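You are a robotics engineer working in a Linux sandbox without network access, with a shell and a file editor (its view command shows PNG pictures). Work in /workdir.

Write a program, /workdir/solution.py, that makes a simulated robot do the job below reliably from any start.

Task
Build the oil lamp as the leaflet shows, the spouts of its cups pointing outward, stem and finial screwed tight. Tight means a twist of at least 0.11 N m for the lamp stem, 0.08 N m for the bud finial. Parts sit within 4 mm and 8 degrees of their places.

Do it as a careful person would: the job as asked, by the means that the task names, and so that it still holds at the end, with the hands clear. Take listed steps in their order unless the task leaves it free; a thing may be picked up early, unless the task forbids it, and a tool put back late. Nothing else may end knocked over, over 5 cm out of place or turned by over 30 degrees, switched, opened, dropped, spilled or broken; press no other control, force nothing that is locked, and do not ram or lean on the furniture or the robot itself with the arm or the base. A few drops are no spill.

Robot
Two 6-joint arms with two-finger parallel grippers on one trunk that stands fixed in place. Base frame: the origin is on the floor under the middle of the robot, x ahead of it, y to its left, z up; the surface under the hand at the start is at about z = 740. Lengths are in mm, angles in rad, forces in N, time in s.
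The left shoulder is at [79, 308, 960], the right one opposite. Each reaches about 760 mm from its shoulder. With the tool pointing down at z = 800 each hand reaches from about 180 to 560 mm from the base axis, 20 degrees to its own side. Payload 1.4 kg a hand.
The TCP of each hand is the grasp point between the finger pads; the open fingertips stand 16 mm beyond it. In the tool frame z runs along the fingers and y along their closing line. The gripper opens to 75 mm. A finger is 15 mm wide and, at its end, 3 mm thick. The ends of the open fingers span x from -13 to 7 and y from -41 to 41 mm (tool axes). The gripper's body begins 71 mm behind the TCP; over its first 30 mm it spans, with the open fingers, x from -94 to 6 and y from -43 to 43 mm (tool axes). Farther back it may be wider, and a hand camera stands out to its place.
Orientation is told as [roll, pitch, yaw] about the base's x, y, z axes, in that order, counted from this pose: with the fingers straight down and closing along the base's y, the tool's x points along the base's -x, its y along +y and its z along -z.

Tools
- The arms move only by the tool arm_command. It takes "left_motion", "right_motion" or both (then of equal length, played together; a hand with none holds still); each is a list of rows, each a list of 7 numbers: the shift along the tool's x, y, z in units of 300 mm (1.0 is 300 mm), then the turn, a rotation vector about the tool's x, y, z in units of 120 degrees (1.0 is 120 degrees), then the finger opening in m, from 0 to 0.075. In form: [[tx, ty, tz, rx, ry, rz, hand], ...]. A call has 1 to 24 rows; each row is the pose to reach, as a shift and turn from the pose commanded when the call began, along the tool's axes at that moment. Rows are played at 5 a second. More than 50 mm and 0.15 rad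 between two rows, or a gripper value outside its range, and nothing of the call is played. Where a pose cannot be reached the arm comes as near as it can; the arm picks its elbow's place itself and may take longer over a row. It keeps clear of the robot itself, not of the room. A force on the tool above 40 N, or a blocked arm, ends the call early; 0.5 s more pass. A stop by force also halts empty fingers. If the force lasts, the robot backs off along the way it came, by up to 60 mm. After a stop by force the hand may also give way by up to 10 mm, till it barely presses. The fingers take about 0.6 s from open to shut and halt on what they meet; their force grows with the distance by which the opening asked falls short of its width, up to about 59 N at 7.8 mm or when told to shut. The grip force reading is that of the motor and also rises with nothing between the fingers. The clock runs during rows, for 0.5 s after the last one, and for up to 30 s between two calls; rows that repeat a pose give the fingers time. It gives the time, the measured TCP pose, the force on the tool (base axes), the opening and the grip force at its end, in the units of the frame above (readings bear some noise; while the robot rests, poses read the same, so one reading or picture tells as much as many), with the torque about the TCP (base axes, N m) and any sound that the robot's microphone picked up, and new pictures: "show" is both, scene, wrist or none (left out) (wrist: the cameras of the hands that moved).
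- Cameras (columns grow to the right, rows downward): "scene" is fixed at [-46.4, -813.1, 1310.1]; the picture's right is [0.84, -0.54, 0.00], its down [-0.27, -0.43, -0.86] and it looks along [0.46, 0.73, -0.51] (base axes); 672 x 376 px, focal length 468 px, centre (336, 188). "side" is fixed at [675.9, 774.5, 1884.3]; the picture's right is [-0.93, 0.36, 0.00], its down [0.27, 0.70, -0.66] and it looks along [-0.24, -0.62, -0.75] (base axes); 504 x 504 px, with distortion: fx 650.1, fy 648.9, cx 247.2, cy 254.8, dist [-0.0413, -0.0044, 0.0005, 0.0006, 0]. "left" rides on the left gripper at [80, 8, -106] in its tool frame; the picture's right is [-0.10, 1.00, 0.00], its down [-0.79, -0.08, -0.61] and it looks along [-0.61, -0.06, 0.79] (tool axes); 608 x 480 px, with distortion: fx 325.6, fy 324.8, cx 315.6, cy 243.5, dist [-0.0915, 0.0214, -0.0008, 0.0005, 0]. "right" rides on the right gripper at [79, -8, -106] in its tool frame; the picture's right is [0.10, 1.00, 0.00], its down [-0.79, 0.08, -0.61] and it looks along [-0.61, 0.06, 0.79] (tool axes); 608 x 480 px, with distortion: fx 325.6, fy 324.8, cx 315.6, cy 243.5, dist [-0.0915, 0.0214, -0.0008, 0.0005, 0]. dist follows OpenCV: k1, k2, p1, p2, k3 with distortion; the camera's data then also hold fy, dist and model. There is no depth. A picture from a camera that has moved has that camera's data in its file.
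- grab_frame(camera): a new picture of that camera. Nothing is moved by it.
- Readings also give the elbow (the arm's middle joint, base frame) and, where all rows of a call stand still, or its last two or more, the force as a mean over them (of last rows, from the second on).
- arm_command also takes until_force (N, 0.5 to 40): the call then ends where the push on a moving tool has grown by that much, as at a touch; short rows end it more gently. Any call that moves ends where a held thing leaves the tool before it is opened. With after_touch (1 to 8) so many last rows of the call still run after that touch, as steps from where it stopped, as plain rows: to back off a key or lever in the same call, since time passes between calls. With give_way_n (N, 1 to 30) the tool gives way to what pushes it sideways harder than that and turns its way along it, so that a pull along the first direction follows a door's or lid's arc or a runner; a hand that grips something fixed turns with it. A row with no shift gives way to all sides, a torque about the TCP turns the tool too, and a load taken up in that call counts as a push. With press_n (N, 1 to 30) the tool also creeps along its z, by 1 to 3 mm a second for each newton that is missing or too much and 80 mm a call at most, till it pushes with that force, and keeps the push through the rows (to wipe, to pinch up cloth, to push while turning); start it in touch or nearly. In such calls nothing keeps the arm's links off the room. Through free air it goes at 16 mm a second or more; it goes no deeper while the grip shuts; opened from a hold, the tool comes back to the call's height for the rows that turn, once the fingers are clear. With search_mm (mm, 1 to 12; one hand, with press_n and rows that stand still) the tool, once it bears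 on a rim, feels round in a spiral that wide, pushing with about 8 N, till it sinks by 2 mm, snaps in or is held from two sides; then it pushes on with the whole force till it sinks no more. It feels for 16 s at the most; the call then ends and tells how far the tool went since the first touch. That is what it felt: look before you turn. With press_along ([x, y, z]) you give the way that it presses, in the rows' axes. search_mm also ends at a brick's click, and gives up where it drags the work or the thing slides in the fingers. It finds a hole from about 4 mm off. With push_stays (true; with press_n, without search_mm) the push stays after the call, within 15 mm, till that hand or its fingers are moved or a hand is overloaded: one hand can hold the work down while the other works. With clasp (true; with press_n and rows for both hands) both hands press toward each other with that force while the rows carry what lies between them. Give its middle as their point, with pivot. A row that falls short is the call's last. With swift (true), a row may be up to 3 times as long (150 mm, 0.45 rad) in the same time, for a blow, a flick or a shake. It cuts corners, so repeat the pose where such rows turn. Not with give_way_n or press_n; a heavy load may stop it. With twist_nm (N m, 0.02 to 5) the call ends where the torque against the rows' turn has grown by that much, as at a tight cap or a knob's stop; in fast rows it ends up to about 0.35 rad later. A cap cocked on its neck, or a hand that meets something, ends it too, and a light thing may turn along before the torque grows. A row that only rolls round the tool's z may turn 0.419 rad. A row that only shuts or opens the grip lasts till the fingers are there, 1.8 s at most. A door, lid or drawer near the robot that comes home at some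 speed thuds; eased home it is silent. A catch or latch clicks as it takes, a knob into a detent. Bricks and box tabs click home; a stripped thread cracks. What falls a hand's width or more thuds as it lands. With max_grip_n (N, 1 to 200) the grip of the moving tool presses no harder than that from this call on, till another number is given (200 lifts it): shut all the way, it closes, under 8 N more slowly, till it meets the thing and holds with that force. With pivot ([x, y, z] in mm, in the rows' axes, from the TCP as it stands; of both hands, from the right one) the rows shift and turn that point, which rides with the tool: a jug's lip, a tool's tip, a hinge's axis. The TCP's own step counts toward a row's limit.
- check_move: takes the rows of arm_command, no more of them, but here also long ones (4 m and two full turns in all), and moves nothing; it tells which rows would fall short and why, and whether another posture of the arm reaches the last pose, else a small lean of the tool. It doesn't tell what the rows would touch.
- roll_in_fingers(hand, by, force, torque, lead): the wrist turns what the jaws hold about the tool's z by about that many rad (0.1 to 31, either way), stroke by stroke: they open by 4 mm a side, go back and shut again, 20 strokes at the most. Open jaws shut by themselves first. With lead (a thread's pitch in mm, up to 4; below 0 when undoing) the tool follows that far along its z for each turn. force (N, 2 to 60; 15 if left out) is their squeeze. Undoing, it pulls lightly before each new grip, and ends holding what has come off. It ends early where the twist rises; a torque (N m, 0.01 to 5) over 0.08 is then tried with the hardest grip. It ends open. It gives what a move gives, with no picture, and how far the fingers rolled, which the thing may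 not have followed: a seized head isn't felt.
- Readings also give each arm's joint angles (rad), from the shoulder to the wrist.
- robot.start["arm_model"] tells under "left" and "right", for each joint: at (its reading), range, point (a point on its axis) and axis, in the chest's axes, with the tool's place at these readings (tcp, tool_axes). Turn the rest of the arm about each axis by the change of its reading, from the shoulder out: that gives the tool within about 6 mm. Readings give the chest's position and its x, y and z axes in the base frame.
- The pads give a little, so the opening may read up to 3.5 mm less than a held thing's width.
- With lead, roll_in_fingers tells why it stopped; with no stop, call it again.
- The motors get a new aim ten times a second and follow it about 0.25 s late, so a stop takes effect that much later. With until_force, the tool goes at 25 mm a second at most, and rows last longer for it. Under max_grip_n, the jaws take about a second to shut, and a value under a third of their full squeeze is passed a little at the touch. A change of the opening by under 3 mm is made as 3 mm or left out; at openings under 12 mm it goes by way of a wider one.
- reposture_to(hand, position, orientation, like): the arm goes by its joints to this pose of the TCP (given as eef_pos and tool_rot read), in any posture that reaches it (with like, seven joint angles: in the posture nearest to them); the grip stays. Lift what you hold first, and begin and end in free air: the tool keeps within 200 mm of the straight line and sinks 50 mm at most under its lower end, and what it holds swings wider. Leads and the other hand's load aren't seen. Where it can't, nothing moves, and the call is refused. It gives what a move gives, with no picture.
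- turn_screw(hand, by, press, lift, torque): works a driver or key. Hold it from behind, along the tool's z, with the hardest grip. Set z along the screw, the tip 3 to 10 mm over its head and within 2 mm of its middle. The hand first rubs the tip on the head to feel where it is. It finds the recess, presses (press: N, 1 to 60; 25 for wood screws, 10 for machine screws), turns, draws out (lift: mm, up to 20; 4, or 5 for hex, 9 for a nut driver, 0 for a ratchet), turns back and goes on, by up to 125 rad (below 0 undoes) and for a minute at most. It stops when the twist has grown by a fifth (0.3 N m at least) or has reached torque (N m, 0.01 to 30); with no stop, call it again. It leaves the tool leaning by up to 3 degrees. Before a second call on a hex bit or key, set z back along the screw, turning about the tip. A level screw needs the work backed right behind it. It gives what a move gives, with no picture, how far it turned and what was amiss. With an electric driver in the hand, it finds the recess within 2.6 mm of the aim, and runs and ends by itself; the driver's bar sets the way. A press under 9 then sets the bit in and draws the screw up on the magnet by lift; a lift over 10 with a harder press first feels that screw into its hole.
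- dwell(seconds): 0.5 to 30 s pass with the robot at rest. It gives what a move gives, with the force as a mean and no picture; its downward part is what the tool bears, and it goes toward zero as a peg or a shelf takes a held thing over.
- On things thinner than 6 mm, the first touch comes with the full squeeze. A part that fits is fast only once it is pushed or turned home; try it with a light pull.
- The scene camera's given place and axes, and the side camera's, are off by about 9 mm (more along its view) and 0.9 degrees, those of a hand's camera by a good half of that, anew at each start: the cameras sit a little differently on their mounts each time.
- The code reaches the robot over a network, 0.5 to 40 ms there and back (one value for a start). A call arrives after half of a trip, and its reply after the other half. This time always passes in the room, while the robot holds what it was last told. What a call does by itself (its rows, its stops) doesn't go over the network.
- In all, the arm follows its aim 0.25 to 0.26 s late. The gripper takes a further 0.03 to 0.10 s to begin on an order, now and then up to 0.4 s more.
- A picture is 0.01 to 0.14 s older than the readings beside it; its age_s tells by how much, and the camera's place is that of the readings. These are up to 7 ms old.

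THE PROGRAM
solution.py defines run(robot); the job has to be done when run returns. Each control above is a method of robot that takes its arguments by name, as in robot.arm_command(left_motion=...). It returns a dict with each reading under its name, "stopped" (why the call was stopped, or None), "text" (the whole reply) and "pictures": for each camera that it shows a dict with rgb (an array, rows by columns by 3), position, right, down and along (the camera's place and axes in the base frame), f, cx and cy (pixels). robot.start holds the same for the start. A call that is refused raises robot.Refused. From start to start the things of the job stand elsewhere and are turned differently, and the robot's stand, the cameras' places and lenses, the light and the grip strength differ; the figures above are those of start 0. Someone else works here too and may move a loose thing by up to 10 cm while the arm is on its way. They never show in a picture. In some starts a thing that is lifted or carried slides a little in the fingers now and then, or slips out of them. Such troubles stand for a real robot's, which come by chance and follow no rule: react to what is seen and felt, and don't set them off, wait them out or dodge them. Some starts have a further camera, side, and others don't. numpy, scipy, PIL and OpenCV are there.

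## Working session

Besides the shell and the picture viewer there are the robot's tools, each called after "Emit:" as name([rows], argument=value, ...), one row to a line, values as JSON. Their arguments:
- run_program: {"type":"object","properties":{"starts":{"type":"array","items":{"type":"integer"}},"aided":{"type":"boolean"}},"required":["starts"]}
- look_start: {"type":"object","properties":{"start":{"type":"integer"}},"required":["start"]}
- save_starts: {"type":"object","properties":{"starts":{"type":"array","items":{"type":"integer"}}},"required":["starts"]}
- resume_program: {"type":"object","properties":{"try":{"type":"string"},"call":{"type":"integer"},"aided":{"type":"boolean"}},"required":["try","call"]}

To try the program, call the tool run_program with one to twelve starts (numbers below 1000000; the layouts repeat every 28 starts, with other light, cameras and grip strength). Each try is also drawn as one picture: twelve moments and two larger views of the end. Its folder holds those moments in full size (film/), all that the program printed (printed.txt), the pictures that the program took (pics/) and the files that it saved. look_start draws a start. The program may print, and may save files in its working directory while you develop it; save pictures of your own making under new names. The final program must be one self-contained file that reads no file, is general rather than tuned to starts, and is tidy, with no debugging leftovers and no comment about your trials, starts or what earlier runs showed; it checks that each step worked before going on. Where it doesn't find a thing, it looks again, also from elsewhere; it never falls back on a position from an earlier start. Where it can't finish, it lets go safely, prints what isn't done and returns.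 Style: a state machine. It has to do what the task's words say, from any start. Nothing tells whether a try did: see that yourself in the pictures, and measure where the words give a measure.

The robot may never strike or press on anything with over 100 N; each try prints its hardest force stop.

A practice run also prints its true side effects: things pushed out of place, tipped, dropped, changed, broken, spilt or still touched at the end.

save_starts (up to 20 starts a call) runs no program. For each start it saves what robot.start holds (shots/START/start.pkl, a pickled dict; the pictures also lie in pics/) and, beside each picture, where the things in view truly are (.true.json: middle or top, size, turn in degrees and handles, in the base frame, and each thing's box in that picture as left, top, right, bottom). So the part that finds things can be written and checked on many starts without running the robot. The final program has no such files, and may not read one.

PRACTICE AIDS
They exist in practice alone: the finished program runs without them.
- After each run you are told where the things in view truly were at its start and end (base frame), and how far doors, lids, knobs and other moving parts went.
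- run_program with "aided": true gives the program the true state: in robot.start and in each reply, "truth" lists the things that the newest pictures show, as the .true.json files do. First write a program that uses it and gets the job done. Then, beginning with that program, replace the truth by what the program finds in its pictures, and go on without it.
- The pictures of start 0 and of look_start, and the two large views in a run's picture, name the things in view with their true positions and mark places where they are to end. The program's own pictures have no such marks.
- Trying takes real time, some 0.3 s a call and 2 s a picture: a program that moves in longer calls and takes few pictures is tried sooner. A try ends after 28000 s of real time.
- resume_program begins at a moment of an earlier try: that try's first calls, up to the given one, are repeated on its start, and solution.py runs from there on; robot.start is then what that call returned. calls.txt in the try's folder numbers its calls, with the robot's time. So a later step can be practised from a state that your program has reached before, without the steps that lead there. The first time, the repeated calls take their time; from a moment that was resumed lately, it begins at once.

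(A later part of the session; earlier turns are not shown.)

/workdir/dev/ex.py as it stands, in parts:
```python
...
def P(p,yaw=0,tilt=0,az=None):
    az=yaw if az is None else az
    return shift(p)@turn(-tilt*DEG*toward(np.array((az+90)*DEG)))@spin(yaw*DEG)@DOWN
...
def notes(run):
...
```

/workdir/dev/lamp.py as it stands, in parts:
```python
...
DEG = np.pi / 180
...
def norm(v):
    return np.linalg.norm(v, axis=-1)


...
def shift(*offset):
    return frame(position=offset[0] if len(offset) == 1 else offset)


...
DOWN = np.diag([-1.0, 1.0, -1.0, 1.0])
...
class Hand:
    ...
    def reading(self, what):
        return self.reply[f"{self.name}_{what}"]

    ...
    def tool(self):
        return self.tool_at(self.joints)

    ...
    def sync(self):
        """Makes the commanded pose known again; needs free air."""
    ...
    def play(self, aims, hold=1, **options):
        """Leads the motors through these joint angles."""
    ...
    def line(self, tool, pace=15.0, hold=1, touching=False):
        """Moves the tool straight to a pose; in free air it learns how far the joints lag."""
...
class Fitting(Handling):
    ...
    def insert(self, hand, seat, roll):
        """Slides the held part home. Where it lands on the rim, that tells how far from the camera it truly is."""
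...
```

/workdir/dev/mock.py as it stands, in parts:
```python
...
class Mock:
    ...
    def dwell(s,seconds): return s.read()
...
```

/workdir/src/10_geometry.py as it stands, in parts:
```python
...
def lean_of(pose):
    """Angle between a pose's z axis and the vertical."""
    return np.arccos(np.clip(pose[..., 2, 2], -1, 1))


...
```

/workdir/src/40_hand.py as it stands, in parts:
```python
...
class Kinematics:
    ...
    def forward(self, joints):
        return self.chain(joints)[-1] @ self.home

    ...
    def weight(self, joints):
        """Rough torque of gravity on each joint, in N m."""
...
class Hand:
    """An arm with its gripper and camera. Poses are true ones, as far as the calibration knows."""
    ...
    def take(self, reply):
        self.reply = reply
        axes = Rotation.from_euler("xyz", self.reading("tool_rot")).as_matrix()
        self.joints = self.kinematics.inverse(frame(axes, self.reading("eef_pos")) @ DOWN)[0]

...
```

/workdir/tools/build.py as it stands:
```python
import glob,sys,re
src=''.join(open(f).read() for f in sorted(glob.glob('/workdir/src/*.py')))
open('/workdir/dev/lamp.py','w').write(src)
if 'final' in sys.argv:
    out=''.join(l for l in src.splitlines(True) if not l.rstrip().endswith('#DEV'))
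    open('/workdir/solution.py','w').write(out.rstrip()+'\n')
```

```bash
cd /workdir/dev; python - <<'E'
from ex import *
import glob
np.set_printoptions(precision=0,suppress=True,linewidth=200)
def load(fn):
    f=open(fn,'rb'); M=[]
    while True:
        try: M.append(pickle.load(f))
        except EOFError: return M
class R: start=pickle.load(open('/workdir/shots/15/start.pkl','rb'))
H={n:Hand(R,n) for n in('left','right')}
for run in sorted(glob.glob('../runs/03[5-7]*')):
    if not os.path.exists(run+'/moves.pkl'): continue
    for i,m in enumerate(load(run+'/moves.pkl')):
        K=H[m[0]].kinematics; T=K.forward(m[3]); w=K.weight(m[3])
        if m[5] in('stem','finial') and lean_of(T@DOWN)>33*DEG and m[1][-1][3]<m[1][0][3] or w[3]>1.3 and m[1][-1][3]<m[1][0][3]:
            print(run[-2:],i,m[0][0],m[5],f'z {T[2,3]:.0f} lean {lean_of(T@DOWN)/DEG:.0f} w4 {w[3]:.2f}',(m[2][-1]-m[3])*1000,'q',np.array2string(m[3],precision=2),len(m[2]))
E
```

```text
27 134 l stem z 901 lean 46 w4 -0.23 [  8.  16.   8.  -5. -39.  -7.] q [0.29 0.73 1.49 1.17 0.8  1.2 ] 3
27 135 l stem z 892 lean 48 w4 -0.24 [  5. -27.  15. -25.  20.  17.] q [0.29 0.75 1.51 1.14 0.76 1.19] 3
27 136 l stem z 892 lean 48 w4 -0.24 [  7. -31.   8. -13.  20.  15.] q [0.29 0.75 1.52 1.13 0.76 1.19] 2
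t5 142 r stem z 901 lean 45 w4 0.07 [  0.  12.  11. -15.  40.  -9.] q [ 0.96  0.73  1.48  1.01  2.35 -1.38] 3
t5 143 r stem z 898 lean 47 w4 0.09 [ -2.  34.  14. -30.   4.   8.] q [ 0.96  0.73  1.5   0.96  2.39 -1.38] 5
t5 145 r stem z 904 lean 46 w4 0.08 [ -6. -36.  14. -13.   1.   7.] q [ 0.95  0.72  1.49  1.    2.37 -1.37] 2
t5 146 r stem z 892 lean 47 w4 0.06 [ -4.  26.   7. -25. -10.   8.] q [ 0.96  0.74  1.5   0.97  2.38 -1.37] 5
t5 147 r stem z 892 lean 47 w4 0.05 [ -9.  18. -18. -26. -14.   2.] q [ 0.96  0.75  1.49  0.98  2.39 -1.36] 2
t5 251 r finial z 981 lean 39 w4 0.11 [  7.  31.  -3. -12.  15.   9.] q [ 0.96  0.61  1.27  1.29  2.25 -1.47] 4
t5 252 r finial z 978 lean 42 w4 0.06 [ -5.  29.  21. -63. -66.   8.] q [ 0.96  0.63  1.3   1.29  2.31 -1.46] 7
t5 254 r finial z 980 lean 40 w4 0.09 [ -4. -10. -26.   8. -42.  -5.] q [ 0.94  0.62  1.28  1.3   2.27 -1.46] 3
t5 255 r finial z 977 lean 41 w4 0.07 [  2.  31.  23. -59. -58.  -9.] q [ 0.96  0.62  1.31  1.28  2.28 -1.46] 7
t5 257 r finial z 979 lean 39 w4 0.08 [ -4.   2. -17. -24. -28.   5.] q [ 0.95  0.61  1.29  1.3   2.26 -1.46] 2
t5 277 r finial z 1001 lean 50 w4 1.44 [  8.  12.  12. -36.  10.  -4.] q [0.58 0.02 1.93 0.31 1.48 0.04] 27
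t5 278 r finial z 978 lean 49 w4 1.42 [  7.  13.  13. -33.   1.  13.] q [0.58 0.06 1.98 0.25 1.48 0.05] 6
t5 279 r finial z 971 lean 51 w4 1.44 [  6. -23.  14. -35.  15.  -1.] q [0.58 0.05 2.02 0.19 1.48 0.05] 3
t5 280 r finial z 971 lean 50 w4 1.44 [  6.  -5.   2. -19.  16.  -0.] q [0.58 0.05 2.02 0.19 1.48 0.05] 2
33 162 r stem z 790 lean 49 w4 -0.63 [ -0.  32.  -9. -44.  -5.  -2.] q [-0.53  0.95  1.67  1.03  0.85  0.94] 7
55 138 l stem z 802 lean 45 w4 0.14 [ -2.   3.   4.  -9. -40.  -5.] q [-0.54  0.84  1.72  0.6   0.79  1.51] 21
55 139 l stem z 782 lean 46 w4 0.15 [  9.  24.  -8. -31. -12.  10.] q [-0.54  0.91  1.71  0.54  0.76  1.53] 7
55 251 l finial z 991 lean 47 w4 1.39 [  7.  -2.  17. -36.  10.  -4.] q [ 0.7  -0.07  2.03  0.35  1.62  0.01] 26
55 252 l finial z 980 lean 49 w4 1.42 [  0. -29.  20. -35.  12.  12.] q [ 0.7  -0.08  2.1   0.27  1.62  0.02] 4
55 253 l finial z 969 lean 50 w4 1.44 [ -3. -19.  18. -22. -14.  17.] q [ 0.69 -0.08  2.16  0.19  1.62  0.01] 3
28 126 r stem z 785 lean 48 w4 -0.50 [  1.  28.  -0. -23.  -4.   6.] q [-0.95  0.78  2.07  0.72  0.82  1.  ] 7
28 264 r finial z 983 lean 48 w4 1.40 [  2.   8. -15. -19.  -5.  14.] q [ 0.56 -0.19  2.17  0.33  1.58  0.  ] 16
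28 265 r finial z 971 lean 47 w4 1.39 [ -1.  11.  -1. -21.   8.  12.] q [ 0.56 -0.16  2.19  0.29  1.59  0.01] 3
28 266 r finial z 966 lean 49 w4 1.42 [ -3. -20.  14. -23.   7.  -1.] q [ 0.56 -0.16  2.22  0.22  1.59  0.01] 3
31 36 r stem z 789 lean 50 w4 -0.03 [ -3.  25.  -5. -45.   4.   8.] q [-0.14  0.74  2.14  0.39  0.7   1.42] 7
31 113 l collar z 926 lean 44 w4 1.31 [  1. -21.  10. -42.   0.  -7.] q [0.73 0.06 2.13 0.19 1.59 0.09] 13
31 115 l collar z 872 lean 44 w4 1.32 [ -3.  17.  23. -27. -11.  -6.] q [ 0.73  0.18  2.24 -0.05  1.59  0.08] 10
31 116 l collar z 874 lean 45 w4 1.34 [ -7. -24.  14. -11. -15.  -8.] q [ 0.73  0.18  2.24 -0.06  1.59  0.08] 3
31 253 l None z 815 lean 47 w4 1.36 [ -4.  24. -40.   2.   4.  -3.] q [1.13 0.91 1.36 0.07 1.76 0.29] 35
31 308 r finial z 995 lean 47 w4 1.39 [  5.  15.  13. -35.  18. -12.] q [ 0.76  0.1   1.84  0.38  1.51 -0.02] 27
31 309 r finial z 973 lean 46 w4 1.36 [ -3.  24.  13. -35.  17.   5.] q [0.76 0.14 1.87 0.33 1.51 0.  ] 5
31 310 r finial z 967 lean 48 w4 1.39 [ -5. -18.  16. -22.  19.   6.] q [ 0.76  0.13  1.92  0.25  1.51 -0.  ] 3
35 156 l stem z 931 lean 50 w4 1.43 [ -5. -33.   6. -39.   1.  -9.] q [ 0.76 -0.07  2.31  0.04  1.52  0.01] 26
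35 157 l stem z 913 lean 50 w4 1.43 [ -7.   4.  15. -54. -11.  11.] q [ 0.75 -0.04  2.35 -0.03  1.5   0.01] 4
35 158 l stem z 905 lean 52 w4 1.47 [ -6.  11.  25. -28.   2.   8.] q [ 0.75 -0.01  2.39 -0.15  1.5   0.02] 6
35 263 l finial z 1000 lean 50 w4 1.44 [  7.  -1.   6. -25.  10.  -9.] q [ 0.78 -0.13  2.07  0.32  1.57  0.02] 25
35 264 l finial z 983 lean 51 w4 1.45 [-10.   6.  12. -28. -19.  -9.] q [ 0.78 -0.11  2.13  0.24  1.55  0.02] 4
35 265 l finial z 975 lean 52 w4 1.47 [ -7. -14.  18. -28. -17.   7.] q [ 0.77 -0.11  2.18  0.17  1.54  0.02] 3
43 115 l None z 773 lean 47 w4 1.30 [ 10.  16. -15.  -7.   9.   9.] q [ 0.04  0.37  2.64 -0.64  1.23 -0.35] 4
43 118 l stem z 782 lean 47 w4 -0.58 [  6.  32.  -5. -19.  -1.  11.] q [-0.57  0.91  1.77  0.93  0.87  0.82] 7
43 139 l stem z 923 lean 48 w4 1.39 [ -0.   7.   1. -46.   8.  -7.] q [ 0.67 -0.04  2.29  0.07  1.45 -0.04] 27
43 140 l stem z 912 lean 49 w4 1.40 [-11.  15.   5. -40. -12. -12.] q [ 0.67 -0.02  2.32 -0.    1.45 -0.04] 3
43 141 l stem z 903 lean 51 w4 1.44 [ -7.  17.  21. -29. -19.  -8.] q [ 0.67  0.02  2.35 -0.11  1.45 -0.04] 5
43 142 l stem z 904 lean 51 w4 1.44 [ -9.  -2.  11. -15. -20. -10.] q [ 0.66  0.01  2.35 -0.11  1.45 -0.04] 2
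54 126 l stem z 919 lean 47 w4 1.38 [ -0. -16.  26. -53.   4. -12.] q [ 0.6   0.17  2.07  0.08  1.51 -0.06] 27
54 127 l stem z 915 lean 48 w4 1.40 [  5. -27.  24. -57.   9. -11.] q [ 0.6   0.17  2.1   0.03  1.51 -0.07] 3
54 128 l stem z 900 lean 50 w4 1.43 [  0.  17.  31. -38.   7.  -4.] q [ 0.6   0.21  2.13 -0.07  1.51 -0.07] 5
54 129 l stem z 901 lean 50 w4 1.43 [  0. -10.  20. -22.   4.  -8.] q [ 0.6   0.21  2.14 -0.08  1.51 -0.07] 2
54 170 r None z 819 lean 49 w4 1.36 [  6.  14.  15. -20. -11.  -7.] q [-0.18  0.91  1.36  0.06  1.28 -0.34] 18
54 197 r None z 824 lean 50 w4 1.43 [  7.  16.  19. -22. -10.  12.] q [ 0.15  0.96  1.25  0.06  1.5  -0.09] 6
54 202 r None z 816 lean 54 w4 1.44 [  3.   5.  34. -31. -15.  12.] q [-0.19  0.88  1.48 -0.12  1.24 -0.33] 5
54 210 r None z 818 lean 55 w4 1.50 [ -4.  11.  20. -19.   4.  10.] q [-0.05  0.84  1.58 -0.22  1.73  0.14] 7
75 62 r arm z 782 lean 49 w4 1.34 [  2.  25.  16. -21.   3.   7.] q [ 0.45  0.57  2.2  -0.42  1.89  0.29] 6
75 95 r None z 826 lean 51 w4 1.35 [  4.  14.  24. -17.  13.  12.] q [0.28 1.08 1.   0.24 1.95 0.35] 23
75 97 r None z 832 lean 50 w4 1.33 [  8. -41.  31. -26.  13.   7.] q [0.3  1.03 1.08 0.23 1.97 0.38] 6
75 100 r None z 816 lean 50 w4 1.33 [  2.  18. -20. -16.  16.   9.] q [0.29 1.1  1.   0.25 1.96 0.36] 12
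75 147 r stem z 769 lean 36 w4 -0.00 [  1.  37.  14. -41.   8.  15.] q [-0.84  0.53  2.11  0.62  2.19  1.71] 9
75 162 r stem z 919 lean 47 w4 1.38 [  4. -28.  11. -43.  -1.  11.] q [-0.16 -0.11  2.36  0.07  1.59 -0.01] 28
75 163 r stem z 897 lean 45 w4 1.34 [ -4.  12.  22. -84.  -8.  -5.] q [-0.17 -0.06  2.39  0.03  1.57 -0.01] 5
75 167 r stem z 908 lean 45 w4 1.35 [ -3.   4.   2. -43.  -5.  10.] q [-0.17 -0.09  2.38  0.06  1.57 -0.01] 9
75 168 r stem z 892 lean 45 w4 1.34 [ -6.  11.   7. -67.  -2.  -3.] q [-0.17 -0.06  2.41  0.    1.57 -0.02] 4
75 169 r stem z 886 lean 46 w4 1.36 [  -7.   50.   17. -108.  -12.   -8.] q [-0.17 -0.05  2.45 -0.05  1.56 -0.02] 7
75 170 r stem z 886 lean 46 w4 1.36 [  -4.   54.   13. -107.   -4.   -9.] q [-0.18 -0.05  2.45 -0.05  1.55 -0.02] 6
```

```bash
cd /workdir/dev; python - <<'E'
from ex import *
import glob
V=notes('037_start75'); g=V[164]().given[:3,3]
for f in sorted(glob.glob('../runs/037_start75/pics/*.json')):
    if norm(np.array(json.load(open(f))['position'])-g)<1: print(f)
E
cd ..; cat > solution.py <<'E'
import sys,time,pickle
sys.path.insert(0,'/workdir/dev')
from lamp import *
np.set_printoptions(precision=3,suppress=True,linewidth=200)
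def run(robot):
    f=open('out.txt','w'); P=lambda *a: print(*a,file=f,flush=True)
    robot.start=pickle.load(open('/workdir/shots/19/start.pkl','rb'))
    h=Hand(robot,'right'); h.take(robot.dwell(seconds=0.5)); h.asked=0
    def show(t): P(t,h.joints,((h.aim-h.joints)*1000).round(),h.tool[:3,3].round(1),round(lean_of(h.tool@DOWN)/DEG,1),h.reading('contact_force'),h.reading('moment'))
    show('start'); h.sync(); show('synced')
    h.line(shift(0,0,40)@h.tool,5); show('up'); T=h.tool
    for k in range(2):
        h.line(shift(0,0,-15*(k+1))@T,5); show('down')
        for _ in range(2): h.play(h.aim[None],0); show('  wait')
    for k in range(6): h.play((h.aim-[0,0,0,.015,0,0])[None],0); show('lift')
    for k in range(8): h.play((h.aim+[0,0,0,.015,0,0])[None],0); show('sink')
    for k in range(8): h.play((h.aim-[0,0,0,.015,0,0])[None],0); show('lift')
E
python tools/build.py
```

```text
../runs/037_start75/pics/428_right.json
```

```bash
cd /workdir && cp tmp/devsol.py solution.py && cat solution.py && wc -l src/* && cat src/40_hand*
```

```text
import sys,traceback; sys.path.insert(0,'/workdir/dev')
from ex import *
def run(robot):
    sys.stdout=open('out.txt','w',buffering=1); t0=time.time(); b=None
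    try: b=Builder(robot); b.run()
    except Exception: print(traceback.format_exc())
    print('REAL',time.time()-t0)
    if robot.start.get('truth') is not None: verdict(robot)
   102 src/10_geometry.py
    14 src/15_dev.py
   113 src/20_mesh.py
    62 src/25_parts.py
   117 src/27_kinds.py
   230 src/30_vision.py
   289 src/40_hand.py
   179 src/50_bench.py
   375 src/55_looking.py
   235 src/60_handling.py
   263 src/70_fitting.py
   291 src/80_states.py
  2270 total
# ---------------------------------------------------------------------------------------------
# One arm: kinematics, calibration and moves
# ---------------------------------------------------------------------------------------------

OPEN = 75.0
CAMERA_SEAT = np.array([79.45, 7.75, -105.45])
FINE = np.array([np.inf, np.inf, np.inf, 0.0013, 0.0015, 0.008])


class Kinematics:
    """Forward and closed-form inverse kinematics of the six moving joints."""

    def __init__(self, model, chest):
        moving = np.flatnonzero(np.diff(model["range"])[:, 0] > 0)
        self.at, self.range = np.array(model["at"])[moving], np.array(model["range"])[moving]
        self.points, self.axes = np.array(model["point"])[moving] + chest, unit(np.array(model["axis"])[moving])
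        self.home = frame(Rotation.from_matrix(np.transpose(model["tool_axes"])).as_matrix(), model["tcp"] + chest)
        along = np.linalg.lstsq(np.c_[self.axes[4], -self.axes[5]], self.points[5] - self.points[4], rcond=None)[0]
        wrist = self.points[4] + along[0] * self.axes[4]
        self.wrist = apply(inv(self.home), wrist)
        self.offset = norm((self.points[1] - self.points[0])[:2])
        self.links = norm(np.diff(np.r_[self.points[1:4], [wrist]], axis=0))
        at_home = self.angles(self.home)[0]
        self.sense = np.sign(np.diag(wrap(self.angles(self.forward(self.at + 0.02 * np.eye(6)))[0] - at_home)))
        self.zero = self.at - self.sense * at_home

    def chain(self, joints):
        """How each link has moved from home."""
        moves = [np.eye(4)]
        for point, axis, angle in zip(self.points, self.axes, np.moveaxis(joints - self.at, -1, 0)):
            moves.append(moves[-1] @ turn(np.multiply.outer(angle, axis), point))
        return moves[1:]

    def forward(self, joints):
        return self.chain(joints)[-1] @ self.home

    def jacobian(self, joints):
        """Small step of the tool, in its own frame, for each joint's turn."""
        return step_of(inv(self.forward(joints)) @ self.forward(joints + 1e-5 * np.eye(6))).T / 1e-5

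    def weight(self, joints):
        """Rough torque of gravity on each joint, in N m."""
        moves = self.chain(joints)
        middles = [self.points[0], self.points[1:3].mean(0), self.points[2:4].mean(0), self.points[4], self.points[5],
                   apply(self.home, [-40, 0, -95])]
        masses = [0, 1.5, 1.0, 0.45, 0.4, 0.7]
        return np.stack([sum(np.cross(apply(moves[k], middles[k]) - apply(moves[j], self.points[j]),
                                      -9.81e-3 * masses[k] * Z) * (moves[j][..., :3, :3] @ self.axes[j])
                             for k in range(j, 6)).sum(-1) for j in range(6)], -1)

    def angles(self, tool):
        upper, fore, short = self.links
        wrist = apply(tool, self.wrist) - [*self.points[0, :2], self.points[1, 2]]
        azimuth = heading(wrist)
        out, side = toward(azimuth), toward(azimuth + np.pi / 2)
        pitch = np.arctan2(tool[..., 2, 2], (tool[..., :3, 2] * out).sum(-1))
        far = norm(wrist[..., :2]) - self.offset - short * np.cos(pitch)
        high = wrist[..., 2] - short * np.sin(pitch)
        span = np.hypot(far, high)
        elbow = np.arccos(np.clip((span ** 2 - upper ** 2 - fore ** 2) / (2 * upper * fore), -1, 1))
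        shoulder = np.arctan2(high, far) + np.arctan2(fore * np.sin(elbow), upper + fore * np.cos(elbow))
        top = np.multiply.outer(np.cos(pitch), Z) - np.sin(pitch)[..., None] * out
        roll = np.arctan2((top * tool[..., :3, 1]).sum(-1), -(top * tool[..., :3, 0]).sum(-1))
        swing = np.arcsin(np.clip((tool[..., :3, 2] * side).sum(-1), -1, 1))
        return np.stack([azimuth, shoulder, elbow, wrap(shoulder - elbow - pitch), swing, roll], -1), upper + fore - span

    def inverse(self, tool):
        """Joints for a tool pose, and how far they stay from their limits (below 0: out of reach)."""
        angles, slack = self.angles(tool)
        joints = self.zero + self.sense * angles
        room = np.minimum(joints - self.range[:, 0], self.range[:, 1] - joints).min(-1)
        return joints, np.minimum(room, slack / 100)


class Interrupted(Exception):
    """A step did not go as planned."""


class OutOfReach(Interrupted):
    """An arm could not get to a pose."""


class Resisted(Interrupted):
    """A turn has met the twist at which it was to stop."""


class Hand:
    """An arm with its gripper and camera. Poses are true ones, as far as the calibration knows."""

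    def __init__(self, robot, name):
        self.robot, self.name = robot, name
        self.kinematics = Kinematics(robot.start["arm_model"][name], np.array(robot.start["chest position"]))
        self.shoulder = self.kinematics.points[0] * [1, 1, 0]
        self.take(robot.start)
        tool, camera = self.kinematics.forward(self.joints), View(robot.start["pictures"][name]).given
        self.given_mount = frame((inv(tool) @ camera)[:3, :3], CAMERA_SEAT * [1, np.sign(self.shoulder[1]), 1])
        self.camera_bias = camera @ inv(tool @ self.given_mount)
        self.errors = np.zeros(16)
        self.lags = np.array([[-7, -21, -13, -10, -8, -9], [6, 14, 7, 8, 8, 9]]) / 1000
        self.taps = np.full((2, 6), 0.019)
        self.aim = self.joints
        self.synced = self.calibrated = False
        self.asked = OPEN
        self.part = self.held = self.width = self.match = None

    # Calibration: joint zeros (6), the camera's seat (6) and the sag of joints 2 to 5 (4).

    def deviation(self, joints, errors=None):
        errors = self.errors if errors is None else errors
        return errors[:6] + np.r_[0, errors[12:], 0] * self.kinematics.weight(joints)

    def mount(self, errors=None):
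        return self.given_mount @ nudge((self.errors if errors is None else errors)[6:12])

    def tool_at(self, joints, errors=None):
        return self.kinematics.forward(joints + self.deviation(joints, errors))

    def joints_for(self, tool):
        joints, room = self.kinematics.inverse(tool)
        joints = joints - self.deviation(joints)
        limits = self.kinematics.range
        return joints, np.minimum(room, np.minimum(joints - limits[:, 0], limits[:, 1] - joints).min(-1))

    def strain(self, tools):
        """Cost of tool poses near the joints' limits or the robot's stand; infinite beyond them."""
        room = self.joints_for(tools)[1]
        balls = apply(tools, [[0, 0, 0], [-20, 0, -45], [-44, 0, -90], [-44, 0, -166], [-44, 0, -230], [87, 0, -116]])
        over = np.stack([balls[..., 0], abs(balls[..., 1]), balls[..., 2]], -1) - [174, 435, 880]
        stand = norm(np.maximum(over, 0)) + np.minimum(over.max(-1), 0)
        shoulder = np.hypot(norm((balls - self.shoulder)[..., :2]), np.maximum(balls[..., 2] - 993, 0)) - 70
        gap = (np.minimum(stand, shoulder) - [7, 35, 50, 24, 5, -8]).min(-1)
        cost = np.maximum(1 - room / 0.25, 0) ** 2 + 2 * np.maximum(1 - gap / 35, 0) ** 2
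        return np.where((room > 0.03) & (gap > 0), cost, np.inf)

    # Readings

    def reading(self, what):
        return self.reply[f"{self.name}_{what}"]

    def take(self, reply):
        self.reply = reply
        axes = Rotation.from_euler("xyz", self.reading("tool_rot")).as_matrix()
        self.joints = self.kinematics.inverse(frame(axes, self.reading("eef_pos")) @ DOWN)[0]

    @property
    def tool(self):
        return self.tool_at(self.joints)

    def look(self):
        """A picture. As it is older than its readings, it counts only once the arm has come to rest."""
        for _ in range(6):
            time.sleep(0.15)
            before, view = self.tool, View(self.robot.grab_frame(camera=self.name)["pictures"][self.name])
            self.joints = self.kinematics.inverse(inv(self.camera_bias) @ view.given @ inv(self.given_mount))[0]
            if norm(step_of(inv(before) @ self.tool) * np.repeat([1, 200], 3)) < 1:
                break
            note("    moving", None, [], step_of(inv(before) @ self.tool))  #DEV
        view.hand, view.joints, view.opening, view.last_row = self, self.joints, self.reading("opening"), 345
        self.locate(view)
        return view

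    def locate(self, view):
        view.tool = self.tool_at(view.joints)
        view.pose = view.tool @ self.mount()
        view.blockers = [(finger_shape(view.opening), view.tool)]

    # Moves

    def command(self, steps, **options):
        """Plays small steps (n x 6) from the commanded pose."""
        rows = np.c_[steps / np.repeat([300, 120 * DEG], 3), np.full(len(steps), self.asked / 1000)]
        self.take(self.robot.arm_command(**{self.name + "_motion": rows.tolist()}, **options))
        short = [key for key in self.reply if "out of reach" in key]
        if self.reply["stopped"] or short:
            self.aim, self.synced = self.joints, False
            if not self.reply["stopped"]:
                return OutOfReach(short[0])
            resisted = "twist_nm" in options and any(word in self.reply["stopped"] for word in ("twist", "torque"))
            return (Resisted if resisted else Interrupted)(self.reply["stopped"])

    def sync(self):
        """Makes the commanded pose known again; needs free air."""
        if not self.synced:
            self.aim, pose = self.joints, self.kinematics.forward(self.joints)
            self.take(self.robot.reposture_to(
                hand=self.name, position=pose[:3, 3].tolist(),
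                orientation=Rotation.from_matrix((pose @ DOWN)[:3, :3]).as_euler("xyz").tolist(),
                like=list(self.reading("joint angles"))))
            self.synced = True

    def play(self, aims, hold=1, **options):
        """Leads the motors through these joint angles."""
        aims = np.r_[aims, np.tile(aims[-1], (hold, 1))]
        for first in range(0, len(aims), 24):
            part = aims[first:first + 24]
            steps = step_of(inv(self.kinematics.forward(self.aim)) @ self.kinematics.forward(part))
            trouble = self.command(steps, **options)
            if trouble:
                raise trouble
            self.aim = part[-1]

    def follow(self, path, pace=40.0, hold=1, **options):
        """Runs along joint angles, with the aim ahead of each joint by what its friction takes."""
        path = np.r_[[self.joints], path]
        lead, aims = self.aim - path[0], [self.aim]
        for before, after in zip(path, path[1:]):
            lead = np.clip(lead + 4 * (after - before), *self.lags)
            goal = np.clip(after + lead, *(self.kinematics.range + [0.01, -0.01]).T)
            between = np.linspace(aims[-1], goal, 9)
            poses = self.kinematics.forward(between)
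            steps = step_of(inv(poses[:-1]) @ poses[1:])
            count = 8 * max(norm(steps[:, :3]).max() / pace, norm(steps[:, 3:]).max() / 0.14)
            aims += list(np.linspace(aims[-1], goal, int(count) + 2)[1:])
        self.play(np.array(aims[1:]), hold, **options)
        with open("moves.pkl", "ab") as f: __import__("pickle").dump((self.name, path, np.array(aims), self.joints, hold, self.part and self.part.kind.name), f)  #DEV
        return lead

    def line(self, tool, pace=15.0, hold=1, touching=False):
        """Moves the tool straight to a pose; in free air it learns how far the joints lag."""
        start, before = self.tool, self.joints
        step = step_of(inv(start) @ tool)
        count = int(max(norm(step[:3]) / pace, norm(step[3:]) / 0.12)) + 1
        joints, room = self.joints_for(start @ nudge(np.linspace(0, 1, count + 1)[1:, None] * step))
        if room.min() < -0.005:
            raise OutOfReach("out of reach")
        lead = self.follow(joints, 45.0, hold)
        if not touching:
            learnt = (self.lags == lead) & (abs(self.joints - before) > 0.008)
            self.lags += 0.4 * learnt * np.clip(self.aim - self.joints - lead, -0.008, 0.008)

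    def creep(self, step):
        """Turns the sticky wrist joints by a small step, with short taps whose strength it learns."""
        goal = self.joints + step
        for _ in range(9):
            before = self.joints
            off = (goal - before).clip(-0.05, 0.05) * (abs(goal - before) > FINE)
            if not off.any():
                break
            aim, way = np.r_[self.aim[:3], (before + self.lags.mean(0))[3:]] + off, ((off > 0).astype(int), range(6))
            self.play(np.array([aim + np.sign(off) * (self.taps[way] + abs(off).clip(max=0.008)), aim]), 0)
            share = np.divide(self.joints - before, off, out=np.ones(6), where=off != 0)
            self.taps[way] = np.clip(self.taps[way] + 0.0015 * (share < 0.3) - 0.002 * (share > 1.7), 0.006, 0.035)
            note("    tap", None, [], off[3:] * 1000, (self.joints - before)[3:] * 1000, self.taps[way][3:] * 1000)  #DEV

    def relax(self):
        """Stops pushing: aims each joint at the middle of the play that its friction gives it."""
        self.play((self.joints + self.lags.mean(0))[None], 0)

    def grip(self, opening, **options):
        self.asked = float(np.clip(opening, 0, OPEN))
        self.command(np.zeros((2, 6)), **options)
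        return self.reading("opening")


def calibrate(hands, sightings, fingers, places):
    """Fits the hands' errors and the base's places (x, y, turn) to what the cameras saw.

    A sighting is (hand, place's index, joints, base in the camera's frame, whitening matrix);
    fingers holds (hand, tool in the camera's frame, whitening matrix).
    """
    spread = np.r_[np.array([0.7, 1, 1, 1.2, 1, 3]) * DEG, 5, 5, 7, [0.5 * DEG] * 3, np.array([0.05, 0.1, 0.3, 0.3]) * DEG]
    seen = [[np.array(column) for column in zip(*(s[1:] for s in sightings if s[0] is hand))] for hand in hands]

    def misfit(values):
        errors, spots = values[:16 * len(hands)].reshape(-1, 16) * spread, values[16 * len(hands):].reshape(-1, 3)
        bases = standing(spots)
        parts = [values[:16 * len(hands)], (spots - np.reshape(places, (-1, 3))).ravel() * 0.01]
        for hand, error, data in zip(hands, errors, seen):
            parts += [white @ step_of(inv(local) @ inv(hand.mount(error))) for who, local, white in fingers if who is hand]
            if data:
                index, joints, local, white = data
                off = step_of(inv(local) @ inv(hand.tool_at(joints, error) @ hand.mount(error)) @ bases[index])
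                off = (white @ off[..., None])[..., 0]
                parts.append((off / (1 + (norm(off)[:, None] / 5) ** 2) ** 0.25).ravel())
        return np.concatenate(parts)

    start = np.r_[np.ravel([hand.errors / spread for hand in hands]), np.ravel(places)]
    values = least_squares(misfit, start, x_scale="jac", max_nfev=8).x
    for hand, errors in zip(hands, values[:16 * len(hands)].reshape(-1, 16)):
        hand.errors = errors * spread
    return list(values[16 * len(hands):].reshape(-1, 3))


def whitening(information, slack):
    """Matrix that scales a fit's error to unit size, allowing for slack (modes) besides the picture's noise."""
    covariance = np.linalg.inv(information + 1e-6 * np.eye(6)) * 4 + slack @ slack.T
    return np.linalg.cholesky(np.linalg.inv(covariance)).T
```

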